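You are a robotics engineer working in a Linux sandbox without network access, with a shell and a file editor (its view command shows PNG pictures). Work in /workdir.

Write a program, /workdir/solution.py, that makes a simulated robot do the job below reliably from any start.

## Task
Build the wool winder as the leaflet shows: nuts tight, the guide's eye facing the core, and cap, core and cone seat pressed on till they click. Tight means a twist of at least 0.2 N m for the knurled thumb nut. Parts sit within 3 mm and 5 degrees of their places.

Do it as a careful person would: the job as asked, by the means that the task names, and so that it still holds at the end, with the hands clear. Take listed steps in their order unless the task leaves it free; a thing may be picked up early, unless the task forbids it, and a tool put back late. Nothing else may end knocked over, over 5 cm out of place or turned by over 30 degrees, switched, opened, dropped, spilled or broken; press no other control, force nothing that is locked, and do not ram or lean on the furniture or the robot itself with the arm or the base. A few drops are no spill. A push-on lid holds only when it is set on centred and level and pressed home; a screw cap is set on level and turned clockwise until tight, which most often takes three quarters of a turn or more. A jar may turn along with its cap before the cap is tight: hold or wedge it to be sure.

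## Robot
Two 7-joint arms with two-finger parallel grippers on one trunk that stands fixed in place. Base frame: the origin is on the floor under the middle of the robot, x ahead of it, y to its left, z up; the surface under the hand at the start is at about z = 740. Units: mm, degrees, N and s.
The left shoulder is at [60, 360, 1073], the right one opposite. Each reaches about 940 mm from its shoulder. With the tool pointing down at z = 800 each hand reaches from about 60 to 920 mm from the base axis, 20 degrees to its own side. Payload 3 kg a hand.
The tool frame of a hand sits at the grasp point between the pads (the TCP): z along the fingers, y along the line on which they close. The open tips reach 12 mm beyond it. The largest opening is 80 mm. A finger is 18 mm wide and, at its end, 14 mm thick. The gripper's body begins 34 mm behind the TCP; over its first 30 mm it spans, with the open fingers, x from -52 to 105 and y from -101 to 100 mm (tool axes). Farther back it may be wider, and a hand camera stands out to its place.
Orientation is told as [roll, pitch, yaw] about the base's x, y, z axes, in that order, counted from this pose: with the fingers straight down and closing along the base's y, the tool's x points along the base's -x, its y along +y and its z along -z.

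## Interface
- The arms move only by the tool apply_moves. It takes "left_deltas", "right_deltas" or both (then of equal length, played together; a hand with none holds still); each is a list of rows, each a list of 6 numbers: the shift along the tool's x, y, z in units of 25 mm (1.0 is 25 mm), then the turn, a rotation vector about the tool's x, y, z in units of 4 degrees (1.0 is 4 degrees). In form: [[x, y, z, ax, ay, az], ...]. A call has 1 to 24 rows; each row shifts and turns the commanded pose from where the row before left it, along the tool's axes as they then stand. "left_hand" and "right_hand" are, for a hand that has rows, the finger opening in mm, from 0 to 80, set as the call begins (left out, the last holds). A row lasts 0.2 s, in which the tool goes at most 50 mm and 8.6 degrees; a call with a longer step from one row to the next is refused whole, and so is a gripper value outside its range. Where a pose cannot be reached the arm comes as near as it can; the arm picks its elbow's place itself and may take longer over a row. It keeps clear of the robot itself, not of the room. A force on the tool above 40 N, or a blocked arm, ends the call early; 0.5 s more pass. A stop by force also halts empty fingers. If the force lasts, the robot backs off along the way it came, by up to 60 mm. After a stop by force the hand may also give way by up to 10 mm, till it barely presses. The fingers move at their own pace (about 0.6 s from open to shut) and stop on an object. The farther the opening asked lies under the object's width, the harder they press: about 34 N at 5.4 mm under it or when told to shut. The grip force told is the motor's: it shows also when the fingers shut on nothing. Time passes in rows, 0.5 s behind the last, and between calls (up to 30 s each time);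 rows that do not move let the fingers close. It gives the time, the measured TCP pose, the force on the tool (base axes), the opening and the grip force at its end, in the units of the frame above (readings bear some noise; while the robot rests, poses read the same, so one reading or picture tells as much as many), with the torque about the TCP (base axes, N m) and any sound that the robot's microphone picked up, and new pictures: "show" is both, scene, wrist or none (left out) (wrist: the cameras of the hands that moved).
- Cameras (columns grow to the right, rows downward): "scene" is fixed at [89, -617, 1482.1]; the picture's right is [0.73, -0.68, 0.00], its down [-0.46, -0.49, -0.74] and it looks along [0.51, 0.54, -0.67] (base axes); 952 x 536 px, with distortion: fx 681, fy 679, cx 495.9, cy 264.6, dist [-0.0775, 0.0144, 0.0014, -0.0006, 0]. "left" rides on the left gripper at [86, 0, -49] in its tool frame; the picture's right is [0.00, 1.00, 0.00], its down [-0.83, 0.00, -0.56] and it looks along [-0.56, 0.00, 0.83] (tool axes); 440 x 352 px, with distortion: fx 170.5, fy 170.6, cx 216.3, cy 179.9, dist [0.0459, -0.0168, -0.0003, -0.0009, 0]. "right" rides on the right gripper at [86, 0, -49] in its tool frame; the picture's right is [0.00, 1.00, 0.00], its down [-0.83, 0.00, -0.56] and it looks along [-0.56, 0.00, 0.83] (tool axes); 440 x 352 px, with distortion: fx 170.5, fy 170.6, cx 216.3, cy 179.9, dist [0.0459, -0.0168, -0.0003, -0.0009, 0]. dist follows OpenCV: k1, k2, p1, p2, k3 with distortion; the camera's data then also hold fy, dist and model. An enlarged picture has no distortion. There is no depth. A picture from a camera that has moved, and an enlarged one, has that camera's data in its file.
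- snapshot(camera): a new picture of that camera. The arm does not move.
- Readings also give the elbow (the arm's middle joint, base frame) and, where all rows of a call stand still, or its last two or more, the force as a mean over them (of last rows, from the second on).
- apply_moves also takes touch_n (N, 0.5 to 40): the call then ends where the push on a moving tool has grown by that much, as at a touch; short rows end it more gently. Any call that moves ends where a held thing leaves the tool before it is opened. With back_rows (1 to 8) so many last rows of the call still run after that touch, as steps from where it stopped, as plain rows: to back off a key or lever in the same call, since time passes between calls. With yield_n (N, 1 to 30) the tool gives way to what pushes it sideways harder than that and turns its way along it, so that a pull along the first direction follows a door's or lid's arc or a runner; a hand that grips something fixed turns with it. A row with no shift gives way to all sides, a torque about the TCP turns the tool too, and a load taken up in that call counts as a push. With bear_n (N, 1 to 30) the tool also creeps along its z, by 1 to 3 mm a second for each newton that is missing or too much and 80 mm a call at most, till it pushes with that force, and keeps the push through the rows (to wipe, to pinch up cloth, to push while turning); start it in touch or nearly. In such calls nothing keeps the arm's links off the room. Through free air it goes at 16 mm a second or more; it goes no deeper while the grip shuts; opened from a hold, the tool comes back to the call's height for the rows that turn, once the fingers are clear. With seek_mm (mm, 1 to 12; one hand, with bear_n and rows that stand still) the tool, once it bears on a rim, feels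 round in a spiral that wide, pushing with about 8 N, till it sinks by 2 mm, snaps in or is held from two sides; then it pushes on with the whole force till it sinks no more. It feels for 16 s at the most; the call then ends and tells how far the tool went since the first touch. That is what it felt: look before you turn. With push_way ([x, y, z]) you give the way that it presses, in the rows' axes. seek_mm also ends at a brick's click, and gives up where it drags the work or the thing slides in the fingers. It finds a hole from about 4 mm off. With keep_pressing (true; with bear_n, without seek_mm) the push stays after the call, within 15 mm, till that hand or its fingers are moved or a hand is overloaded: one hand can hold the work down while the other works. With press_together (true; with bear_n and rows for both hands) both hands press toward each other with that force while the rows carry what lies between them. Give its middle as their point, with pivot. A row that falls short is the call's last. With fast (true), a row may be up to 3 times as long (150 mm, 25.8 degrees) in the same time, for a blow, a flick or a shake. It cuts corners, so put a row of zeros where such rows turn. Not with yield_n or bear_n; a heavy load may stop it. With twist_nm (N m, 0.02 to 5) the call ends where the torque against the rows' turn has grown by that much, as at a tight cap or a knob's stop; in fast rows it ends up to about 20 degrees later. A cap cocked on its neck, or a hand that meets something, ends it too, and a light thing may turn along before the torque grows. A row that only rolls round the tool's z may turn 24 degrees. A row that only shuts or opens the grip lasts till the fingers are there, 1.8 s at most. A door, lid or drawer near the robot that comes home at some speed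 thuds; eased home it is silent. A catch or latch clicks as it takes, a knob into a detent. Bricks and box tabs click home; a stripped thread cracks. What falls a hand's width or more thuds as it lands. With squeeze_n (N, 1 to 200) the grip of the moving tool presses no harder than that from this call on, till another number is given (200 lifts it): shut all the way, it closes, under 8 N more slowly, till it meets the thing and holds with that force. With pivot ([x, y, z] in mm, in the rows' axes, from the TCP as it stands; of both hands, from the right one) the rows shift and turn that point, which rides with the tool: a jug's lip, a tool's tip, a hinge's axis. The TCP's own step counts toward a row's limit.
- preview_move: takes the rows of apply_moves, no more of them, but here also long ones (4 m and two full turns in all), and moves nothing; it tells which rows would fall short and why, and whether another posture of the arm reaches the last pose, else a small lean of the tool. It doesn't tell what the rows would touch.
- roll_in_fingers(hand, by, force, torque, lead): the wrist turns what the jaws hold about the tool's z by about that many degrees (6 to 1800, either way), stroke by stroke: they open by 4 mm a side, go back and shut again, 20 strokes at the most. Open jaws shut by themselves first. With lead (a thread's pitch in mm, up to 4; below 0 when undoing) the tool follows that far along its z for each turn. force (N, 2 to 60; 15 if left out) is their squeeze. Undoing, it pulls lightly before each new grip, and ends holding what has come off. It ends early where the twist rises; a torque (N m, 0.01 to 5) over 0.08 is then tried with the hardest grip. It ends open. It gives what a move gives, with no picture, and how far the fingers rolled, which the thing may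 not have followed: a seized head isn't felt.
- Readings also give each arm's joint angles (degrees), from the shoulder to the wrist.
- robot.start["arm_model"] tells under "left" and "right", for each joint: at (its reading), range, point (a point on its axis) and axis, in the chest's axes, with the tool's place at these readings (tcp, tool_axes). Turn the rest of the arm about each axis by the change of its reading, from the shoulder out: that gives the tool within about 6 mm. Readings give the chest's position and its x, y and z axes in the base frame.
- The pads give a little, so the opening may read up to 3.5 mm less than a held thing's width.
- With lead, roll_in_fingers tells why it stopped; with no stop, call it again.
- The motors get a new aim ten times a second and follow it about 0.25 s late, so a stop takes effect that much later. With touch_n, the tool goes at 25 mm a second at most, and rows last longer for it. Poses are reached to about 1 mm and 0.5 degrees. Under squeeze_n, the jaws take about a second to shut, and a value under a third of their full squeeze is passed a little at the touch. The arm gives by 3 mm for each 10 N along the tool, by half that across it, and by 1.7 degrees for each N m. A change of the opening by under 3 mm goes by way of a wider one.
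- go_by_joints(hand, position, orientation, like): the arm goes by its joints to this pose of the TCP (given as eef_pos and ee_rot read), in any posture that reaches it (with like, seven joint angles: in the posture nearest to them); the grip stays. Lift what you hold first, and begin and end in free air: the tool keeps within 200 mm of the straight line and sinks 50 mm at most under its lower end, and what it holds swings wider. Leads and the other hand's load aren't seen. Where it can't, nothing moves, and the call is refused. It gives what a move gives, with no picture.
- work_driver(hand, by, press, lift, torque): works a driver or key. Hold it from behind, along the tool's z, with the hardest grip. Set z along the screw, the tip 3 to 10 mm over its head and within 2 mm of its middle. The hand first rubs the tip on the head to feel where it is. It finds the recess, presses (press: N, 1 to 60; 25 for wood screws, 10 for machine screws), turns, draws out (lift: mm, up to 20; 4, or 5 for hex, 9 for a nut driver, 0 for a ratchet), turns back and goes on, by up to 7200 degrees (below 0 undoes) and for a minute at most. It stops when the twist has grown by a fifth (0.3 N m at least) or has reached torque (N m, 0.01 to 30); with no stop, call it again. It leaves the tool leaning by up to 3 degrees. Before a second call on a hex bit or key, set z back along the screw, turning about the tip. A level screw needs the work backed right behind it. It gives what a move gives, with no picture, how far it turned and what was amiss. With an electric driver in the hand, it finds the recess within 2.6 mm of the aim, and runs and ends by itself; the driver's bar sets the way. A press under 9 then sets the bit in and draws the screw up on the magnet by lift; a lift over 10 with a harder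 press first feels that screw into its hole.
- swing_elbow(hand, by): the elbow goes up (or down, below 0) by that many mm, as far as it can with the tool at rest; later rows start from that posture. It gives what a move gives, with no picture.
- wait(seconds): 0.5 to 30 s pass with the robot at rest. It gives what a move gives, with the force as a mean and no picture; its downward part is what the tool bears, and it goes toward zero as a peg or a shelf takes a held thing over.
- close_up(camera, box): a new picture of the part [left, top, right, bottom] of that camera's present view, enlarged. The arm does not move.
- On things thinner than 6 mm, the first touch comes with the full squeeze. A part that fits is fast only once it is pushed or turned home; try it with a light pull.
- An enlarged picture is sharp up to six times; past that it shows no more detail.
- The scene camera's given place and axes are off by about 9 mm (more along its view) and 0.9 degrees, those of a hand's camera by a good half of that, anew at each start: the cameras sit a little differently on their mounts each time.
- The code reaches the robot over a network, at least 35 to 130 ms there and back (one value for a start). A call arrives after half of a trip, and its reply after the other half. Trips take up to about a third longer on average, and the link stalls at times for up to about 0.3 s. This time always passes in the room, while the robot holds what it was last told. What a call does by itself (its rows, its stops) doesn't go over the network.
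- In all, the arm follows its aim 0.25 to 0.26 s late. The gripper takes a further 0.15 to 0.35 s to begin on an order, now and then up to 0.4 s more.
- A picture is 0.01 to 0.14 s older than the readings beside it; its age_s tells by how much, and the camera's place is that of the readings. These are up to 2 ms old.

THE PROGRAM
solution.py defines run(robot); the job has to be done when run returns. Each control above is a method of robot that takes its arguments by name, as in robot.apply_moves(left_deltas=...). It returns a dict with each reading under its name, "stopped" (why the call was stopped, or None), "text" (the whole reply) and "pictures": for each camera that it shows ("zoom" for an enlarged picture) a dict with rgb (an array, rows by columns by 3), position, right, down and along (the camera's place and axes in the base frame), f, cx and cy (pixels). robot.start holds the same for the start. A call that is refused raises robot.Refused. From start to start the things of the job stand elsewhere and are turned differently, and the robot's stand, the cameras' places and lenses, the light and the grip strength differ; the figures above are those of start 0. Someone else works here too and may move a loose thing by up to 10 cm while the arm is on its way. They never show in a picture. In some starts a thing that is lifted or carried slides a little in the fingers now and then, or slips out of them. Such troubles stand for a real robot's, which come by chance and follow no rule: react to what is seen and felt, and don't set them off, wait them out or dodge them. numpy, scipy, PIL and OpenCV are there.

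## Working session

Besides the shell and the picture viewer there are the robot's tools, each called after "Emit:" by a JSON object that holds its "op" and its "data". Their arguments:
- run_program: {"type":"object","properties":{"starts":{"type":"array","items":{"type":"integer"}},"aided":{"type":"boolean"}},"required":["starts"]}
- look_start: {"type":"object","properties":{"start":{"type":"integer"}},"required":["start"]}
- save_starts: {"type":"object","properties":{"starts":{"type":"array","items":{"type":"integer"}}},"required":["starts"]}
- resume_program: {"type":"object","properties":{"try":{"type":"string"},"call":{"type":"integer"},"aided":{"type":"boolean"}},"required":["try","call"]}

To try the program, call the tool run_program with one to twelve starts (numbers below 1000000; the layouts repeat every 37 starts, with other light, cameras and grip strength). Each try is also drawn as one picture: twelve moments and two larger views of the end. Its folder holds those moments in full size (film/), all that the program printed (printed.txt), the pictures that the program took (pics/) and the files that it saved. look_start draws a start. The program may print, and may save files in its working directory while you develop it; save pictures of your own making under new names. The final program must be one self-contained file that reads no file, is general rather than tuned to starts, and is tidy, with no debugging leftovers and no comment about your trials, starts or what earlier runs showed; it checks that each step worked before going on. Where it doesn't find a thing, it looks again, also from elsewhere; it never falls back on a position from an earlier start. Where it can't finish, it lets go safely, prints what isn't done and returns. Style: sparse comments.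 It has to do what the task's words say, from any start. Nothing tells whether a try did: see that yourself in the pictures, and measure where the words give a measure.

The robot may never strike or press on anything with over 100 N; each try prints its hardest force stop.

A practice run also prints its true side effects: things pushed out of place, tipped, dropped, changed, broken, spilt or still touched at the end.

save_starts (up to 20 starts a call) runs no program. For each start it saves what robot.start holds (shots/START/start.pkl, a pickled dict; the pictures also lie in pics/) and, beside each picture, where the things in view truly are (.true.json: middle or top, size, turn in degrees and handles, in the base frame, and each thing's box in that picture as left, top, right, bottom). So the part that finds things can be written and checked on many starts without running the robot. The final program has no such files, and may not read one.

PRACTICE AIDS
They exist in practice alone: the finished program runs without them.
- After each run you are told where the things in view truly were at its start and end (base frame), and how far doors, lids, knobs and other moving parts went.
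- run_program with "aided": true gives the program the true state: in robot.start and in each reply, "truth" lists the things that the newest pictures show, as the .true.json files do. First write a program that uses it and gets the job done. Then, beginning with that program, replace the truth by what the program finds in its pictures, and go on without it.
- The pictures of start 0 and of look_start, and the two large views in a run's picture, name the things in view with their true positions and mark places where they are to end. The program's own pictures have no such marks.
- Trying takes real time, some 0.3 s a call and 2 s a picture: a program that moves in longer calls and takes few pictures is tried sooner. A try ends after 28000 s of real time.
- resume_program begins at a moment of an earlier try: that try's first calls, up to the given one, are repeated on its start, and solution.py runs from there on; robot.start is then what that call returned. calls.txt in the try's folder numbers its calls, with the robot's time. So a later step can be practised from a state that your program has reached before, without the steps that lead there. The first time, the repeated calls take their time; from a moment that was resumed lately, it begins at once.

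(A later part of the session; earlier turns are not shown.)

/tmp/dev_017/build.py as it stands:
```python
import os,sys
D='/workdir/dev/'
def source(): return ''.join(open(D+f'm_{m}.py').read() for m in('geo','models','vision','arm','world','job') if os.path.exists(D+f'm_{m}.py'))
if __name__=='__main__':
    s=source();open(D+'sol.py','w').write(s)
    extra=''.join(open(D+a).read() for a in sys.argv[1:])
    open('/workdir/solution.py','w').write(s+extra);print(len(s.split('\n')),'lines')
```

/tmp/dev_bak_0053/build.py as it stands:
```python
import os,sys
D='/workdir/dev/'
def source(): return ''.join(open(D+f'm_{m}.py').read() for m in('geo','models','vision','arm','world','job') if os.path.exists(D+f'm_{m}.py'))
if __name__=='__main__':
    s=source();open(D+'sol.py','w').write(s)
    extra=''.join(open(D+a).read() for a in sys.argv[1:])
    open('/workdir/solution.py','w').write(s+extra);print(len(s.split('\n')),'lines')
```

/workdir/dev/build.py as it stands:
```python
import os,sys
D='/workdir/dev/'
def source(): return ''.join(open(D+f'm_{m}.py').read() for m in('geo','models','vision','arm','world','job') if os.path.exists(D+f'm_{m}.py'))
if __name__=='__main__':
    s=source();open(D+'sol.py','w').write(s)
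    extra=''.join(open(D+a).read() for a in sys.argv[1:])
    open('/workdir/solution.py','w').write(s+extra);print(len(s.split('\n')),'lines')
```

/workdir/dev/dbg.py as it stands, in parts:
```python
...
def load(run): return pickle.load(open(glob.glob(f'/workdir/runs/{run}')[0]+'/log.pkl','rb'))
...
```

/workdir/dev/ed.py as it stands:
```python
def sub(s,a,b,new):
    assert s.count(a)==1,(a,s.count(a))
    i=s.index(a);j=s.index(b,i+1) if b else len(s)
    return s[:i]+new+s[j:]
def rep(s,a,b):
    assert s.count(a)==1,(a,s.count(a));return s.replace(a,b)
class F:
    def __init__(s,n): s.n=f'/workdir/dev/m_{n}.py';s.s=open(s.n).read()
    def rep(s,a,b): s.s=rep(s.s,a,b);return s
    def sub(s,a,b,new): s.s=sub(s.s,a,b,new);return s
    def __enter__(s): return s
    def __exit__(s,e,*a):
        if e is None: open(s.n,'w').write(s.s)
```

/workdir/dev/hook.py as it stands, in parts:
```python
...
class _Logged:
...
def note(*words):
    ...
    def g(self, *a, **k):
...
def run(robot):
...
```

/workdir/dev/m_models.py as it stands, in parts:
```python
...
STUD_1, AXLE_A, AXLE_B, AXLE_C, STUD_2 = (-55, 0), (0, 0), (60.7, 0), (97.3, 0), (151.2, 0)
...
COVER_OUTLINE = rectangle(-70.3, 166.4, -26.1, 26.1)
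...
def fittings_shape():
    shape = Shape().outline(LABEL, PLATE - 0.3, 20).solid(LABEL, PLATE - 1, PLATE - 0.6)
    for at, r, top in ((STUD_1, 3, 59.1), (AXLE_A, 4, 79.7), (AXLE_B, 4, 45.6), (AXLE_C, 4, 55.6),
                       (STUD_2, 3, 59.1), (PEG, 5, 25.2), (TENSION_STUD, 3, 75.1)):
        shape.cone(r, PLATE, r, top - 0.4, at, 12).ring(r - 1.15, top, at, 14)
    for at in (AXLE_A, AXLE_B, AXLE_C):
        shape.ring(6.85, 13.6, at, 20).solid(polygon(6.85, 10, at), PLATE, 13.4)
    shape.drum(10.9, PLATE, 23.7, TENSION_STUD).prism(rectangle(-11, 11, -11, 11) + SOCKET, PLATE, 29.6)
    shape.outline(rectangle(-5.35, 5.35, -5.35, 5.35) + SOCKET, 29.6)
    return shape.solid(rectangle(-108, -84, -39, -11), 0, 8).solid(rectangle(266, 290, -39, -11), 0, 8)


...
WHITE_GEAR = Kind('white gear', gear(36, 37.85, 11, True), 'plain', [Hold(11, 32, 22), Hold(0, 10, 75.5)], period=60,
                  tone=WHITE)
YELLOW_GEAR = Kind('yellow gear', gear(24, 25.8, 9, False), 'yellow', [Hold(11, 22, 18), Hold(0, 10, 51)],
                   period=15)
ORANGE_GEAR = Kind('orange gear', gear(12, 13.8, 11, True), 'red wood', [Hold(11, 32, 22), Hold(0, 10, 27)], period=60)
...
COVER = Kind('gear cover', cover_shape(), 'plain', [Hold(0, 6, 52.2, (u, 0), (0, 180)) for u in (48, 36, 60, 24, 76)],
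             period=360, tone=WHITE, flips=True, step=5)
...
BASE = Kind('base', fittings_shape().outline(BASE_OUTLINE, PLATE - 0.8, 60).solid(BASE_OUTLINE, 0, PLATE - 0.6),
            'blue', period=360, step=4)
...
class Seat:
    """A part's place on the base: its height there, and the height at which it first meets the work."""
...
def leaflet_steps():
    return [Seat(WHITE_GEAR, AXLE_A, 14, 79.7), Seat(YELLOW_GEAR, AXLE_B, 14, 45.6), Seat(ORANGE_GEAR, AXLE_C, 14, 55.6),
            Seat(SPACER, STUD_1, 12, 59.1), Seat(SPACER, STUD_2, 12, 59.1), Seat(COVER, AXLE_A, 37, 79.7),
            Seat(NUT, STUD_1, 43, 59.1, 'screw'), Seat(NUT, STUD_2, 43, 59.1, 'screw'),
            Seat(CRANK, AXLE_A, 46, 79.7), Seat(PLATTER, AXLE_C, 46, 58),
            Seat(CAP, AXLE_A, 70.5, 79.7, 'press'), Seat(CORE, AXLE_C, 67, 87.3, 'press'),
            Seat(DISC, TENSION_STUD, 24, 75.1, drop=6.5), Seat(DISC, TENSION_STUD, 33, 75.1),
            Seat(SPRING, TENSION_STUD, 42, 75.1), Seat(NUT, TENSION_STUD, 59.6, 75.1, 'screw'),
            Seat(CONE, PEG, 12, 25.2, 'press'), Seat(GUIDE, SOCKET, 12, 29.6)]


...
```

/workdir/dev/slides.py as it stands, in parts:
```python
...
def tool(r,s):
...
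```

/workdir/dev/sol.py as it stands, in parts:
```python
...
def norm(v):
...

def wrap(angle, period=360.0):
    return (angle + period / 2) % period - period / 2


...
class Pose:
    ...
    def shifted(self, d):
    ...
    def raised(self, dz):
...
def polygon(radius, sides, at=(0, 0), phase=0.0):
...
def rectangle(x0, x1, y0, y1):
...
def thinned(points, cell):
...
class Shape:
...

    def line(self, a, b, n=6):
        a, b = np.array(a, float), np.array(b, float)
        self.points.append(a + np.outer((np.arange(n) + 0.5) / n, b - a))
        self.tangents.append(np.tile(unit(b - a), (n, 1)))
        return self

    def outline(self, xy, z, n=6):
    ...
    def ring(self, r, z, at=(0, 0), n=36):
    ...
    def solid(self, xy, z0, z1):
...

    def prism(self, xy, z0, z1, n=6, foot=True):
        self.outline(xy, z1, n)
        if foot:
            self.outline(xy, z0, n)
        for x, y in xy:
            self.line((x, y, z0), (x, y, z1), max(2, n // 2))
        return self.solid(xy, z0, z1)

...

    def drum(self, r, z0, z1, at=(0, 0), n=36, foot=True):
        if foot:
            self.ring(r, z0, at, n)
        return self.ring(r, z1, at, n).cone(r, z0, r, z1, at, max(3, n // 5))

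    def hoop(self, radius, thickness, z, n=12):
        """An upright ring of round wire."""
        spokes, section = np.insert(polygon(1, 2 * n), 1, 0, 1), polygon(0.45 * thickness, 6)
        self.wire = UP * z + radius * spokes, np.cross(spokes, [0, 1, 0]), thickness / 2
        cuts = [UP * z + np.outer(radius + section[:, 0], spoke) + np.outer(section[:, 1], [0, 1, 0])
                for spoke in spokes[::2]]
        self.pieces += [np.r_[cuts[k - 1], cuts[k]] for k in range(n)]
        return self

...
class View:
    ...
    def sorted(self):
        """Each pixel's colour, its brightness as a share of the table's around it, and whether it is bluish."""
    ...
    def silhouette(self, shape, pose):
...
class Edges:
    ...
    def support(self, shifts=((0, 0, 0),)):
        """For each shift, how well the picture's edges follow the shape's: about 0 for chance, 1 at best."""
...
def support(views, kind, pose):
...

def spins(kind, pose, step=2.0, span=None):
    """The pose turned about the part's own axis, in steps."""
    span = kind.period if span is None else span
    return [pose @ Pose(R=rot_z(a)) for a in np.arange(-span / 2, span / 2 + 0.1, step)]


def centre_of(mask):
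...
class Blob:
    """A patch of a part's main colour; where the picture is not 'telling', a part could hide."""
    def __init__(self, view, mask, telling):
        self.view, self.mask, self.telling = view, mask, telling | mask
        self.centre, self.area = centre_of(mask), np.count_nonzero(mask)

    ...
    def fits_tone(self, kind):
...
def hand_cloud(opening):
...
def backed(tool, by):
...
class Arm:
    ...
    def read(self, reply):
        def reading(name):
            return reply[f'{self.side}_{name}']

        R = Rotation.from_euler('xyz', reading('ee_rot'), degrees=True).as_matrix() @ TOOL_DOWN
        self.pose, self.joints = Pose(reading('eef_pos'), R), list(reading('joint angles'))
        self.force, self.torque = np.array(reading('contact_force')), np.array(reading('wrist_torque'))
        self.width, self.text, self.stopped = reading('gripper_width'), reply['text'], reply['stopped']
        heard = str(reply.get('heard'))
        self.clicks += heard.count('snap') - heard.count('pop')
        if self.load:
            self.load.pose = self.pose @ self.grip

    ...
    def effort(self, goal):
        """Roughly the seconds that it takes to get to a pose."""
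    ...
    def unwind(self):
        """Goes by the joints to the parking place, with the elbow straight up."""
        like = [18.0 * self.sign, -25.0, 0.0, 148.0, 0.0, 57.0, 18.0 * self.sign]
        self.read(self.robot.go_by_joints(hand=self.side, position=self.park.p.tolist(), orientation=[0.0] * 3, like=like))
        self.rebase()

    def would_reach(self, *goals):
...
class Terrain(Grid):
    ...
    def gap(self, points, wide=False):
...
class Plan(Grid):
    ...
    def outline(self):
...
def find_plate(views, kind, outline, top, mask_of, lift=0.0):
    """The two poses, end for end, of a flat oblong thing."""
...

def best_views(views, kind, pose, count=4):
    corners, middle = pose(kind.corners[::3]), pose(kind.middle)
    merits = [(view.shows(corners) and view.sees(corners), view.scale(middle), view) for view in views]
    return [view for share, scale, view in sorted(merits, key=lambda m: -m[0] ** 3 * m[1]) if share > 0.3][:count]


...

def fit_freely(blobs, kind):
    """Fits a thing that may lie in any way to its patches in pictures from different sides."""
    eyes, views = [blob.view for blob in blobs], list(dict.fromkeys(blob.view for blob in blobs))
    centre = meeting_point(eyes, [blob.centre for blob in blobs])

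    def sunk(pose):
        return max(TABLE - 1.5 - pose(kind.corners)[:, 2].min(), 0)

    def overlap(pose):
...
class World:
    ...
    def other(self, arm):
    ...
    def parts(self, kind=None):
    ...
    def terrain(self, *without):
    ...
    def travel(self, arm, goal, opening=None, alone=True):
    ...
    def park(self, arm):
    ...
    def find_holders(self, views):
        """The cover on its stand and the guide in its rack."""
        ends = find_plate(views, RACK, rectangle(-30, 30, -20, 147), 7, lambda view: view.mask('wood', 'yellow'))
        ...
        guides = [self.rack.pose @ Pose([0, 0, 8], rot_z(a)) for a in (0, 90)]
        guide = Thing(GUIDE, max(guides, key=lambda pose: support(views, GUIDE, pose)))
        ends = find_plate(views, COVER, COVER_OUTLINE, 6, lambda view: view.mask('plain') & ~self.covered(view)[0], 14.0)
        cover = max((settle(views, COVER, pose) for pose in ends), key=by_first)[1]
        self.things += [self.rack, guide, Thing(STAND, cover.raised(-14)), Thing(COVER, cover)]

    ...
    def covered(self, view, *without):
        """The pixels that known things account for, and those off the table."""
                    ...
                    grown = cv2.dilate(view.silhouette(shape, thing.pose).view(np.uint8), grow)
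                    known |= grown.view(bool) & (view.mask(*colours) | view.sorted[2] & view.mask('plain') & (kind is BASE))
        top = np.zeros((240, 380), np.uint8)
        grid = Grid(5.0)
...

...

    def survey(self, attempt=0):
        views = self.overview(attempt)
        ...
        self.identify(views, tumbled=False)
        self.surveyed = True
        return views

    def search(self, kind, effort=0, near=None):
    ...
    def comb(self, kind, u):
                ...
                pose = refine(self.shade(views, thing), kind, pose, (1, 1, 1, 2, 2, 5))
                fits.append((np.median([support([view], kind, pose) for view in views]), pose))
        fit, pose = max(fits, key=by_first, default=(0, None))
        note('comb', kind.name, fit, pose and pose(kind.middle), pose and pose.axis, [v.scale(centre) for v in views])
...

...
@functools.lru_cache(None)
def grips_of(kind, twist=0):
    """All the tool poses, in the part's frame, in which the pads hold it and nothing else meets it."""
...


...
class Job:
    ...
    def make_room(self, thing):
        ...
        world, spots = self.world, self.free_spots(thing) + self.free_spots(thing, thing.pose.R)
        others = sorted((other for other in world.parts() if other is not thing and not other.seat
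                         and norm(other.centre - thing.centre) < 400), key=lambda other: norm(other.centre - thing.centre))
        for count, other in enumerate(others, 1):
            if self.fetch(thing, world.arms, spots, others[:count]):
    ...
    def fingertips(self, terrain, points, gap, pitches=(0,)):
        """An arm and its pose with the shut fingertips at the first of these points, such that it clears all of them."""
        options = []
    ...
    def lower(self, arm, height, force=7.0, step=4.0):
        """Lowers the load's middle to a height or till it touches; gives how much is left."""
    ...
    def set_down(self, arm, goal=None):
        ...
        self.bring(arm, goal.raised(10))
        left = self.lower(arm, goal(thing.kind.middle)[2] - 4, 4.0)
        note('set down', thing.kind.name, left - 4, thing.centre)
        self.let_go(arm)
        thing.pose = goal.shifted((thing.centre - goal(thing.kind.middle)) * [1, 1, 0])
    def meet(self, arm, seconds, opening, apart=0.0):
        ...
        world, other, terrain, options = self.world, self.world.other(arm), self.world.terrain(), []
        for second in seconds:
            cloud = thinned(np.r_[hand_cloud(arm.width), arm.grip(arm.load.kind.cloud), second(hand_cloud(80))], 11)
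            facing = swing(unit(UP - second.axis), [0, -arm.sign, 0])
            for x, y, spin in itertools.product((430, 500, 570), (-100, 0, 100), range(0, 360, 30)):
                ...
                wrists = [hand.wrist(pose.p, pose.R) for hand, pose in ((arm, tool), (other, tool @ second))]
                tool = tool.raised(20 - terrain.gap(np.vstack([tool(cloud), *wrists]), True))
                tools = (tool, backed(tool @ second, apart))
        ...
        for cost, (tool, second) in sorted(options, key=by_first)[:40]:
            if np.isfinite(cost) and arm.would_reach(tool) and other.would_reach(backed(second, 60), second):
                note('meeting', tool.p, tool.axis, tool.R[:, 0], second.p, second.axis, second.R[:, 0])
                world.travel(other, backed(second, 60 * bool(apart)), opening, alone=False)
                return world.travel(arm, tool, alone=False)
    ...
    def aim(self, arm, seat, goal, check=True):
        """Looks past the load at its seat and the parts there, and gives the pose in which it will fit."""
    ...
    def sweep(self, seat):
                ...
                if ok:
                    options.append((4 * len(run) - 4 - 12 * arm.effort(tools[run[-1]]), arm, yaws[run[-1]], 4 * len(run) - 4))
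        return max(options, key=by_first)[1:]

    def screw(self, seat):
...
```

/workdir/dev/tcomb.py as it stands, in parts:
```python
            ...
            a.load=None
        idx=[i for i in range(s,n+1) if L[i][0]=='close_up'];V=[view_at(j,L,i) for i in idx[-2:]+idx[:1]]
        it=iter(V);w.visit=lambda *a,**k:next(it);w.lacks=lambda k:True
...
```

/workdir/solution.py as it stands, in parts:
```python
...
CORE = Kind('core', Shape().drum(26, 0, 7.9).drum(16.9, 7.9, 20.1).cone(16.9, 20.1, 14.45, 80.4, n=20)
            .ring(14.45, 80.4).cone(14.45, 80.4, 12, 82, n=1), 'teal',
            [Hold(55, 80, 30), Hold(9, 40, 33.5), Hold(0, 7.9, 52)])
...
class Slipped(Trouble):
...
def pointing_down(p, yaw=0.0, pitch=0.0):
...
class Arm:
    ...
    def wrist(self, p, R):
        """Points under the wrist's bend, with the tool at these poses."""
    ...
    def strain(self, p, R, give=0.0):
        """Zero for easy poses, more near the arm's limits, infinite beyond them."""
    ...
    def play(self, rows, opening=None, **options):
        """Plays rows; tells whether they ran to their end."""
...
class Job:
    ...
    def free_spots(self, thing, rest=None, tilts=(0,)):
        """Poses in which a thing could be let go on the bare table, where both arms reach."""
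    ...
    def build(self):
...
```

```bash
cd /workdir/dev; export OMP_NUM_THREADS=1 OPENBLAS_NUM_THREADS=1; python - <<'E'
from ed import F
with F('world') as f:
    f.rep("""                fits.append((np.median([support([view], kind, pose) for view in views]), pose))
""","""                masks = [view.silhouette(kind.shape, pose) for view in views]
                fits.append((np.median([mask.any() and support([view], kind, pose) * Blob(view, mask, mask).fits_tone(kind)
                                        for view, mask in zip(views, masks)]), pose))
""")
with F('models') as f:
    f.rep("""    return shape.solid(rectangle(-108, -84, -39, -11), 0, 8).solid(rectangle(266, 290, -39, -11), 0, 8)
""","""    for x in (-96, 278):
        shape.solid(rectangle(x - 12, x + 12, -39, -11), 0, 8).solid(polygon(5.5, 8, (x, -25)), 8, 12)
    return shape
""")
with F('job') as f:
    f.rep("""            if np.isfinite(cost) and arm.would_reach(tool) and other.would_reach(backed(second, 60), second):
                note('meeting', tool.p, tool.axis, tool.R[:, 0], second.p, second.axis, second.R[:, 0])
                world.travel(other,""","""            aside = [tool.shifted((0, 110 * arm.sign, 0))] * int(arm.sign * (arm.aim.p[1] - tool.p[1]) < 110)
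            aside = [pose.raised(max(20 - terrain.gap(pose(cloud), True), 0)) for pose in aside]
            if np.isfinite(cost) and arm.would_reach(*aside, tool) and other.would_reach(backed(second, 60), second):
                note('meeting', tool.p, tool.axis, tool.R[:, 0], second.p, second.axis, second.R[:, 0], len(aside))
                for pose in aside:
                    world.travel(arm, pose)
                world.travel(other,""")
    f.rep("""        for second in seconds:
            cloud = thinned(np.r_[hand_cloud(arm.width), arm.grip(arm.load.kind.cloud), second(hand_cloud(80))], 11)
""","""        cloud = thinned(np.r_[hand_cloud(arm.width), arm.grip(arm.load.kind.cloud)], 11)
        for second in seconds:
            both = np.r_[cloud, second(thinned(hand_cloud(80), 11))]
""")
    f.rep("np.vstack([tool(cloud), *wrists])","np.vstack([tool(both), *wrists])")
E
python build.py hook.py; sed -i 's/idx\[-2:\]+idx\[:1\]/idx[-3:]/g' tcomb.py; time python tcomb.py 027_start92 027_start48 027_start56 027_start87 2>&1 | cut -c1-150
```

```text
2408 lines
027_start92 140 spacer was 0.51 now 0.15 [635.76 121.33 759.22] [-0.    1.   -0.01] [133, 137, 140]
027_start92 152 spacer was 0.28 now 0.09 [552.35 127.09 759.5 ] [ 0.07  1.   -0.01] [146, 149, 152]
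027_start92 176 spacer was 0.51 now 0.17 [549.57  99.69 760.4 ] [-1.    0.   -0.03] [170, 173, 176]
027_start92 190 spacer was 0.65 now 0.20 [550.64  67.97 759.44] [-1.   -0.    0.04] [182, 186, 190]
027_start92 201 spacer was 0.32 now 0.10 [648.93  50.15 772.62] [ 0.95 -0.32  0.01] [196, 198, 201]
027_start92 222 spacer was 0.52 now 0.15 [549.61  37.17 760.34] [-1.   -0.    0.01] [216, 219, 222]
027_start92 233 spacer was 0.41 now 0.15 [652.54   9.46 759.66] [ 1.    0.02 -0.04] [228, 230, 233]
027_start92 568 platter was 0.18 now 0.08 [628.36  33.69 830.47] [ 0.75 -0.12 -0.65] [563, 566, 568]
027_start48 95 spacer was 0.73 now 0.74 [609.98 261.6  759.43] [ 0.67  0.74 -0.  ] [89, 92, 95]
027_start48 103 spacer was 0.78 now 0.78 [609.59 261.72 759.69] [ 0.66  0.75 -0.01] [97, 100, 103]
027_start48 116 spacer was 0.68 now 0.68 [594.74 258.24 759.17] [ 0.62  0.78 -0.01] [110, 113, 116]
027_start48 129 spacer was 0.63 now 0.64 [573.95 252.17 760.22] [-0.53 -0.85 -0.  ] [123, 126, 129]
027_start48 142 spacer was 0.6 now 0.58 [551.02 224.9  759.26] [ 0.51  0.86 -0.03] [136, 139, 142]
027_start48 227 thumb nut was 0.66 now 0.65 [628.45 170.01 791.6 ] [0.02 0.01 1.  ] [221, 224, 227]
027_start48 397 platter was 0.65 now 0.64 [616.65 159.89 807.18] [-0.15 -0.66  0.74] [392, 395, 397]
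027_start48 497 axle cap was 0.65 now 0.62 [620.24 173.74 791.07] [-0.   -0.02  1.  ] [491, 494, 497]
027_start48 545 tension disc was 0.71 now 0.73 [635.47 148.06 788.94] [0.04 0.02 1.  ] [539, 542, 545]
027_start48 552 tension disc was 0.8 now 0.80 [635.42 147.79 789.49] [0.03 0.02 1.  ] [547, 550, 552]
027_start48 568 tension disc was 0.49 now 0.34 [590.36 153.4  765.67] [ 0.98 -0.18 -0.  ] [561, 565, 568]
027_start48 579 tension disc was 0.44 now 0.44 [601.73  66.78 796.46] [-1.   -0.02 -0.01] [573, 576, 579]
027_start48 726 tension spring was 0.39 now 0.40 [639.6  202.48 816.77] [-0.99 -0.17  0.01] [720, 723, 726]
027_start48 834 tension spring was 0.41 now 0.43 [626.48 229.71 816.07] [ 0.99 -0.13 -0.03] [829, 832, 834]
027_start48 842 tension spring was 0.28 now 0.26 [552.17 166.25 758.39] [-0.03  1.   -0.  ] [836, 839, 842]
027_start48 849 tension spring was 0.3 now 0.31 [655.79  44.72 757.79] [-1.    0.09 -0.01] [844, 847, 849]
027_start56 471 thumb nut was 0.68 now 0.68 [625.5  177.21 790.75] [-0.02 -0.02  1.  ] [466, 468, 471]
027_start56 693 axle cap was 0.63 now 0.60 [635.14 117.02 791.05] [-0.01  0.01  1.  ] [687, 690, 693]
027_start56 747 tension disc was 0.94 now 0.94 [549.9  -11.87 756.41] [-0.01 -0.    1.  ] [741, 744, 747]
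027_start56 754 tension disc was 0.88 now 0.88 [549.83 -11.72 755.31] [-0.01  0.01  1.  ] [749, 751, 754]
027_start56 767 tension disc was 0.32 now 0.30 [594.77  64.39 820.42] [-0.5   0.87  0.01] [762, 765, 767]
027_start56 785 tension disc was 0.35 now 0.39 [643.63   2.62 797.47] [ 1.   -0.08 -0.01] [780, 783, 785]
027_start56 871 thumb nut was 0.78 now 0.78 [619.16 121.31 790.73] [-0. -0.  1.] [865, 868, 871]
027_start56 1037 cone seat was 0.23 now 0.23 [563.99  12.75 773.88] [ 0.15  0.73 -0.67] [1029, 1033, 1037]
027_start87 308 platter was 0.54 now 0.54 [557.42  38.84 772.88] [ 0.01 -0.02  1.  ] [303, 306, 308]
027_start87 394 tension disc was 0.34 now 0.35 [ 646.24 -105.97  795.55] [ 1.    0.04 -0.02] [388, 391, 394]
027_start87 403 tension disc was 0.37 now 0.37 [ 646.18 -105.06  796.99] [ 1.   -0.   -0.02] [398, 401, 403]
real	1m36.715s
user	1m44.775s
sys	0m5.997s
```

```bash
cd /workdir/dev; cat > final.py <<'E'
"final.py: writes the clean program to dev/final_sol.py (and to solution.py with 'put')"
import ast,sys,re,build
s=build.source();lines=s.split('\n');drop=set()
for n in ast.walk(ast.parse(s)):
    if isinstance(n,ast.Expr) and isinstance(n.value,ast.Call) and getattr(n.value.func,'id','')=='note': drop|=set(range(n.lineno,n.end_lineno+1))
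    if isinstance(n,ast.FunctionDef) and n.name=='note': drop|=set(range(n.lineno,n.end_lineno+3))
s='\n'.join(l for i,l in enumerate(lines,1) if i not in drop)
open('/workdir/dev/final_sol.py','w').write(s)
T=ast.parse(s)
loads={n.id for n in ast.walk(T) if isinstance(n,ast.Name) and isinstance(n.ctx,ast.Load)}
attrs={n.attr for n in ast.walk(T) if isinstance(n,ast.Attribute) and isinstance(n.ctx,ast.Load)}
for n in ast.walk(T):
    if isinstance(n,(ast.FunctionDef,ast.ClassDef)) and n.name not in loads|attrs and not n.name.startswith('__'): print('unused def',n.name,n.lineno)
    if isinstance(n,ast.Attribute) and isinstance(n.ctx,ast.Store) and n.attr not in attrs: print('unused attr',n.attr,n.lineno)
    if isinstance(n,ast.FunctionDef):
        L={x.id for x in ast.walk(n) if isinstance(x,ast.Name) and isinstance(x.ctx,ast.Load)}
        for x in ast.walk(n):
            if isinstance(x,ast.Name) and isinstance(x.ctx,ast.Store) and x.id not in L and x.id!='_': print('unused var',x.id,x.lineno)
        for a in n.args.args:
            if a.arg not in L and a.arg!='self': print('unused arg',a.arg,n.lineno)
for n in T.body:
    if isinstance(n,ast.Assign):
        for x in ast.walk(n):
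            if isinstance(x,ast.Name) and isinstance(x.ctx,ast.Store) and x.id not in loads: print('unused const',x.id)
    if isinstance(n,(ast.Import,ast.ImportFrom)):
        for a in n.names:
            if (a.asname or a.name) not in loads: print('unused import',a.name)
calls={}
for n in ast.walk(T):
    if isinstance(n,ast.Call): calls.setdefault(getattr(n.func,'id',getattr(n.func,'attr','')),[]).append(n)
def defs():
    for n in T.body:
        if isinstance(n,ast.FunctionDef): yield n.name,n,0
        if isinstance(n,ast.ClassDef):
            for m in n.body:
                if isinstance(m,ast.FunctionDef): yield (n.name if m.name=='__init__' else m.name),m,1
for name,n,off in defs():
    A=[a.arg for a in n.args.args][off:]
    for i,a in list(enumerate(A))[len(A)-len(n.args.defaults):]:
        C=calls.get(name,[]);given=[len(c.args)>i or any(k.arg in(a,None) for k in c.keywords) or any(isinstance(x,ast.Starred) for x in c.args) for c in C]
        if not any(given): print('default never overridden',name,a)
        elif all(given) and not any(k.arg is None for c in C for k in c.keywords): print('default never used',name,a)
for i,l in enumerate(s.split('\n'),1):
    if len(l)>120: print('long',i,len(l),l.strip()[:70])
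print(len(s.split('\n')),'lines')
if 'put' in sys.argv: open('/workdir/solution.py','w').write(s)
E
python final.py
```

```text
unused var scale 1071
unused var left 2047
unused def press 2232
unused def screw 2267
unused var spent 858
unused attr area 694
unused attr force 802
unused attr torque 802
default never overridden wrap period
default never used line n
default never overridden prism foot
default never overridden drum foot
default never overridden hoop n
default never used spins step
default never overridden best_views count
default never used survey attempt
default never used grips_of twist
long 430 121 return [Seat(WHITE_GEAR, AXLE_A, 14, 79.7), Seat(YELLOW_GEAR, AXLE_B, 
long 928 123 self.read(self.robot.go_by_joints(hand=self.side, position=self.park.p
long 1364 121 ends = find_plate(views, COVER, COVER_OUTLINE, 6, lambda view: view.ma
long 1396 124 known |= grown.view(bool) & (view.mask(*colours) | view.sorted[2] & vi
long 1558 123 fits.append((np.median([mask.any() and support([view], kind, pose) * B
long 1903 123 and norm(other.centre - thing.centre) < 400), key=lambda other: norm(o
long 1930 121 """An arm and its pose with the shut fingertips at the first of these 
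long 2264 126 options.append((4 * len(run) - 4 - 12 * arm.effort(tools[run[-1]]), ar
2377 lines
```

```bash
cd /workdir/dev; export OMP_NUM_THREADS=1 OPENBLAS_NUM_THREADS=1; python - <<'E'
from ed import F
with F('geo') as f:
    f.rep("def wrap(angle, period=360.0):\n    return (angle + period / 2) % period - period / 2","def wrap(angle):\n    return (angle + 180) % 360 - 180")
    f.rep("def line(self, a, b, n=6):","def line(self, a, b, n):")
    f.rep("""    def prism(self, xy, z0, z1, n=6, foot=True):
        self.outline(xy, z1, n)
        if foot:
            self.outline(xy, z0, n)
""","""    def prism(self, xy, z0, z1, n=6):
        self.outline(xy, z1, n).outline(xy, z0, n)
""")
    f.rep("""    def drum(self, r, z0, z1, at=(0, 0), n=36, foot=True):
        if foot:
            self.ring(r, z0, at, n)
        return self.ring(r, z1, at, n).cone""","""    def drum(self, r, z0, z1, at=(0, 0), n=36):
        return self.ring(r, z0, at, n).ring(r, z1, at, n).cone""")
    f.rep("def hoop(self, radius, thickness, z, n=12):","def hoop(self, radius, thickness, z):")
    f.rep("polygon(1, 2 * n), 1, 0, 1)","polygon(1, 24), 1, 0, 1)")
    f.rep("[np.r_[cuts[k - 1], cuts[k]] for k in range(n)]","[np.r_[cuts[k - 1], cut] for k, cut in enumerate(cuts)]")
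with F('vision') as f:
    f.rep("self.centre, self.area = centre_of(mask), np.count_nonzero(mask)","self.centre = centre_of(mask)")
    f.rep("def spins(kind, pose, step=2.0, span=None):","def spins(kind, pose, step, span=None):")
with F('models') as f:
    f.rep("""    return [Seat(WHITE_GEAR, AXLE_A, 14, 79.7), Seat(YELLOW_GEAR, AXLE_B, 14, 45.6), Seat(ORANGE_GEAR, AXLE_C, 14, 55.6),
""","""    return [Seat(WHITE_GEAR, AXLE_A, 14, 79.7), Seat(YELLOW_GEAR, AXLE_B, 14, 45.6),
            Seat(ORANGE_GEAR, AXLE_C, 14, 55.6),
""")
with F('arm') as f:
    f.rep("np.array(reading('wrist_torque'))\n","np.array(reading('wrist_torque'))  # dev\n")
    f.rep("""        self.read(self.robot.go_by_joints(hand=self.side, position=self.park.p.tolist(), orientation=[0.0] * 3, like=like))
""","""        self.read(self.robot.go_by_joints(hand=self.side, position=self.park.p.tolist(), orientation=[0.0] * 3,
                                          like=like))
""")
with F('world') as f:
    f.rep("def best_views(views, kind, pose, count=4):","def best_views(views, kind, pose):")
    f.rep("for share, scale, view in sorted(merits, key=lambda m: -m[0] ** 3 * m[1]) if share > 0.3][:count]","for share, _, view in sorted(merits, key=lambda m: -m[0] ** 3 * m[1]) if share > 0.3][:4]")
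    f.rep("def survey(self, attempt=0):","def survey(self, attempt):")
    f.rep("        self.surveyed = True\n        return views\n","        self.surveyed = True\n")
    f.rep("""        ends = find_plate(views, COVER, COVER_OUTLINE, 6, lambda view: view.mask('plain') & ~self.covered(view)[0], 14.0)
""","""        ends = find_plate(views, COVER, COVER_OUTLINE, 6, lambda view: view.mask('plain') & ~self.covered(view)[0], 14)
""")
    f.rep("""                    known |= grown.view(bool) & (view.mask(*colours) | view.sorted[2] & view.mask('plain') & (kind is BASE))
""","""                    sheen = view.sorted[2] & view.mask('plain') & (kind is BASE)
                    known |= grown.view(bool) & (view.mask(*colours) | sheen)
""")
    f.rep("""                masks = [view.silhouette(kind.shape, pose) for view in views]
                fits.append((np.median([mask.any() and support([view], kind, pose) * Blob(view, mask, mask).fits_tone(kind)
                                        for view, mask in zip(views, masks)]), pose))
""","""                fits.append((np.median([likeness(view, kind, pose) for view in views]), pose))
""")
    f.rep("""def fit_freely(blobs, kind):""","""def likeness(view, kind, pose):
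    \"\"\"How well a picture's edges and brightness agree with a part at this pose.\"\"\"
    mask = view.silhouette(kind.shape, pose)
    return support([view], kind, pose) * Blob(view, mask, mask).fits_tone(kind) if mask.any() else 0.0


def fit_freely(blobs, kind):""")
with F('job') as f:
    f.rep("def grips_of(kind, twist=0):","def grips_of(kind, twist):")
    f.rep("""        left = self.lower(arm, goal(thing.kind.middle)[2] - 4, 4.0)
        note('set down', thing.kind.name, left - 4, thing.centre)
""","""        self.lower(arm, goal(thing.kind.middle)[2] - 4, 4.0)
        note('set down', thing.kind.name, thing.centre)
""")
    f.rep("""        others = sorted((other for other in world.parts() if other is not thing and not other.seat
                         and norm(other.centre - thing.centre) < 400), key=lambda other: norm(other.centre - thing.centre))
""","""        gaps = {other: norm(other.centre - thing.centre) for other in world.parts() if not other.seat}
        others = [other for other in sorted(gaps, key=gaps.get) if other is not thing and gaps[other] < 400]
""")
    f.rep('"""An arm and its pose with the shut fingertips at the first of these points, such that it clears all of them."""','"""An arm and its pose with the shut fingertips at the first of these points, with room at all of them."""')
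    f.rep("""                if ok:
                    options.append((4 * len(run) - 4 - 12 * arm.effort(tools[run[-1]]), arm, yaws[run[-1]], 4 * len(run) - 4))
""","""                if ok:
                    span = 4 * len(run) - 4
                    options.append((span - 12 * arm.effort(tools[run[-1]]), arm, yaws[run[-1]], span))
""")
E
sed -i "s/if i not in drop)/if i not in drop and not l.endswith('# dev'))/" final.py; python final.py; grep -n "wrap(.*, *[0-9a-z.]*)" m_*.py | head; python build.py hook.py; python t_survey.py 2>&1 | tail -3; sed -n 1,12p t_survey.py
```

```text
unused def press 2233
unused def screw 2269
unused var spent 854
2379 lines
2411 lines


def run(robot):
    w = World(robot)
    w.survey()
```

```bash
cd /workdir/dev; export OMP_NUM_THREADS=1 OPENBLAS_NUM_THREADS=1; cat > exp7.py <<'E'
import os
_start=int(os.getcwd().split('start')[-1])
if _start in (113,116,121):
    _aim=Job.aim;_todo={113:[WHITE_GEAR,YELLOW_GEAR],116:[WHITE_GEAR,ORANGE_GEAR],121:[WHITE_GEAR,CORE]}[_start]
    def _dropping(self,arm,seat,goal,check=True):
        if seat.kind in _todo:
            _todo.remove(seat.kind);w=self.world;thing=arm.load;opts=[];T=w.terrain()
            spots=[g(thing.kind.middle) for g,_ in self.free_spots(thing)][::12]
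            cloud=np.r_[hand_cloud(arm.width+25),arm.grip(thing.kind.cloud)]
            for s,yaw,pitch in itertools.product(spots,range(0,360,30),(-100,100)):
                tool=pointing_down(s,yaw,pitch)
                tool=tool.raised(10-T.gap(np.r_[tool(cloud),arm.wrist(tool.p,tool.R)],True))
                opts.append((tool.p[2]+20*arm.strain(tool.p,tool.R)+10*arm.effort(tool),tool))
            for c,tool in sorted(opts,key=by_first)[:30]:
                if np.isfinite(c) and arm.would_reach(tool):
                    w.travel(arm,tool);note('DROP',thing.kind.name,thing.centre,thing.pose.axis)
                    arm.load=None;arm.play([[0.]*6]*4,min(arm.held_width+25,80));arm.load=thing
                    raise Slipped('dropped on purpose')
        return _aim(self,arm,seat,goal,check)
    Job.aim=_dropping
E
python build.py hook.py exp7.py; python -c "import ast;ast.parse(open('/workdir/solution.py').read())"
```

```text
2411 lines
```

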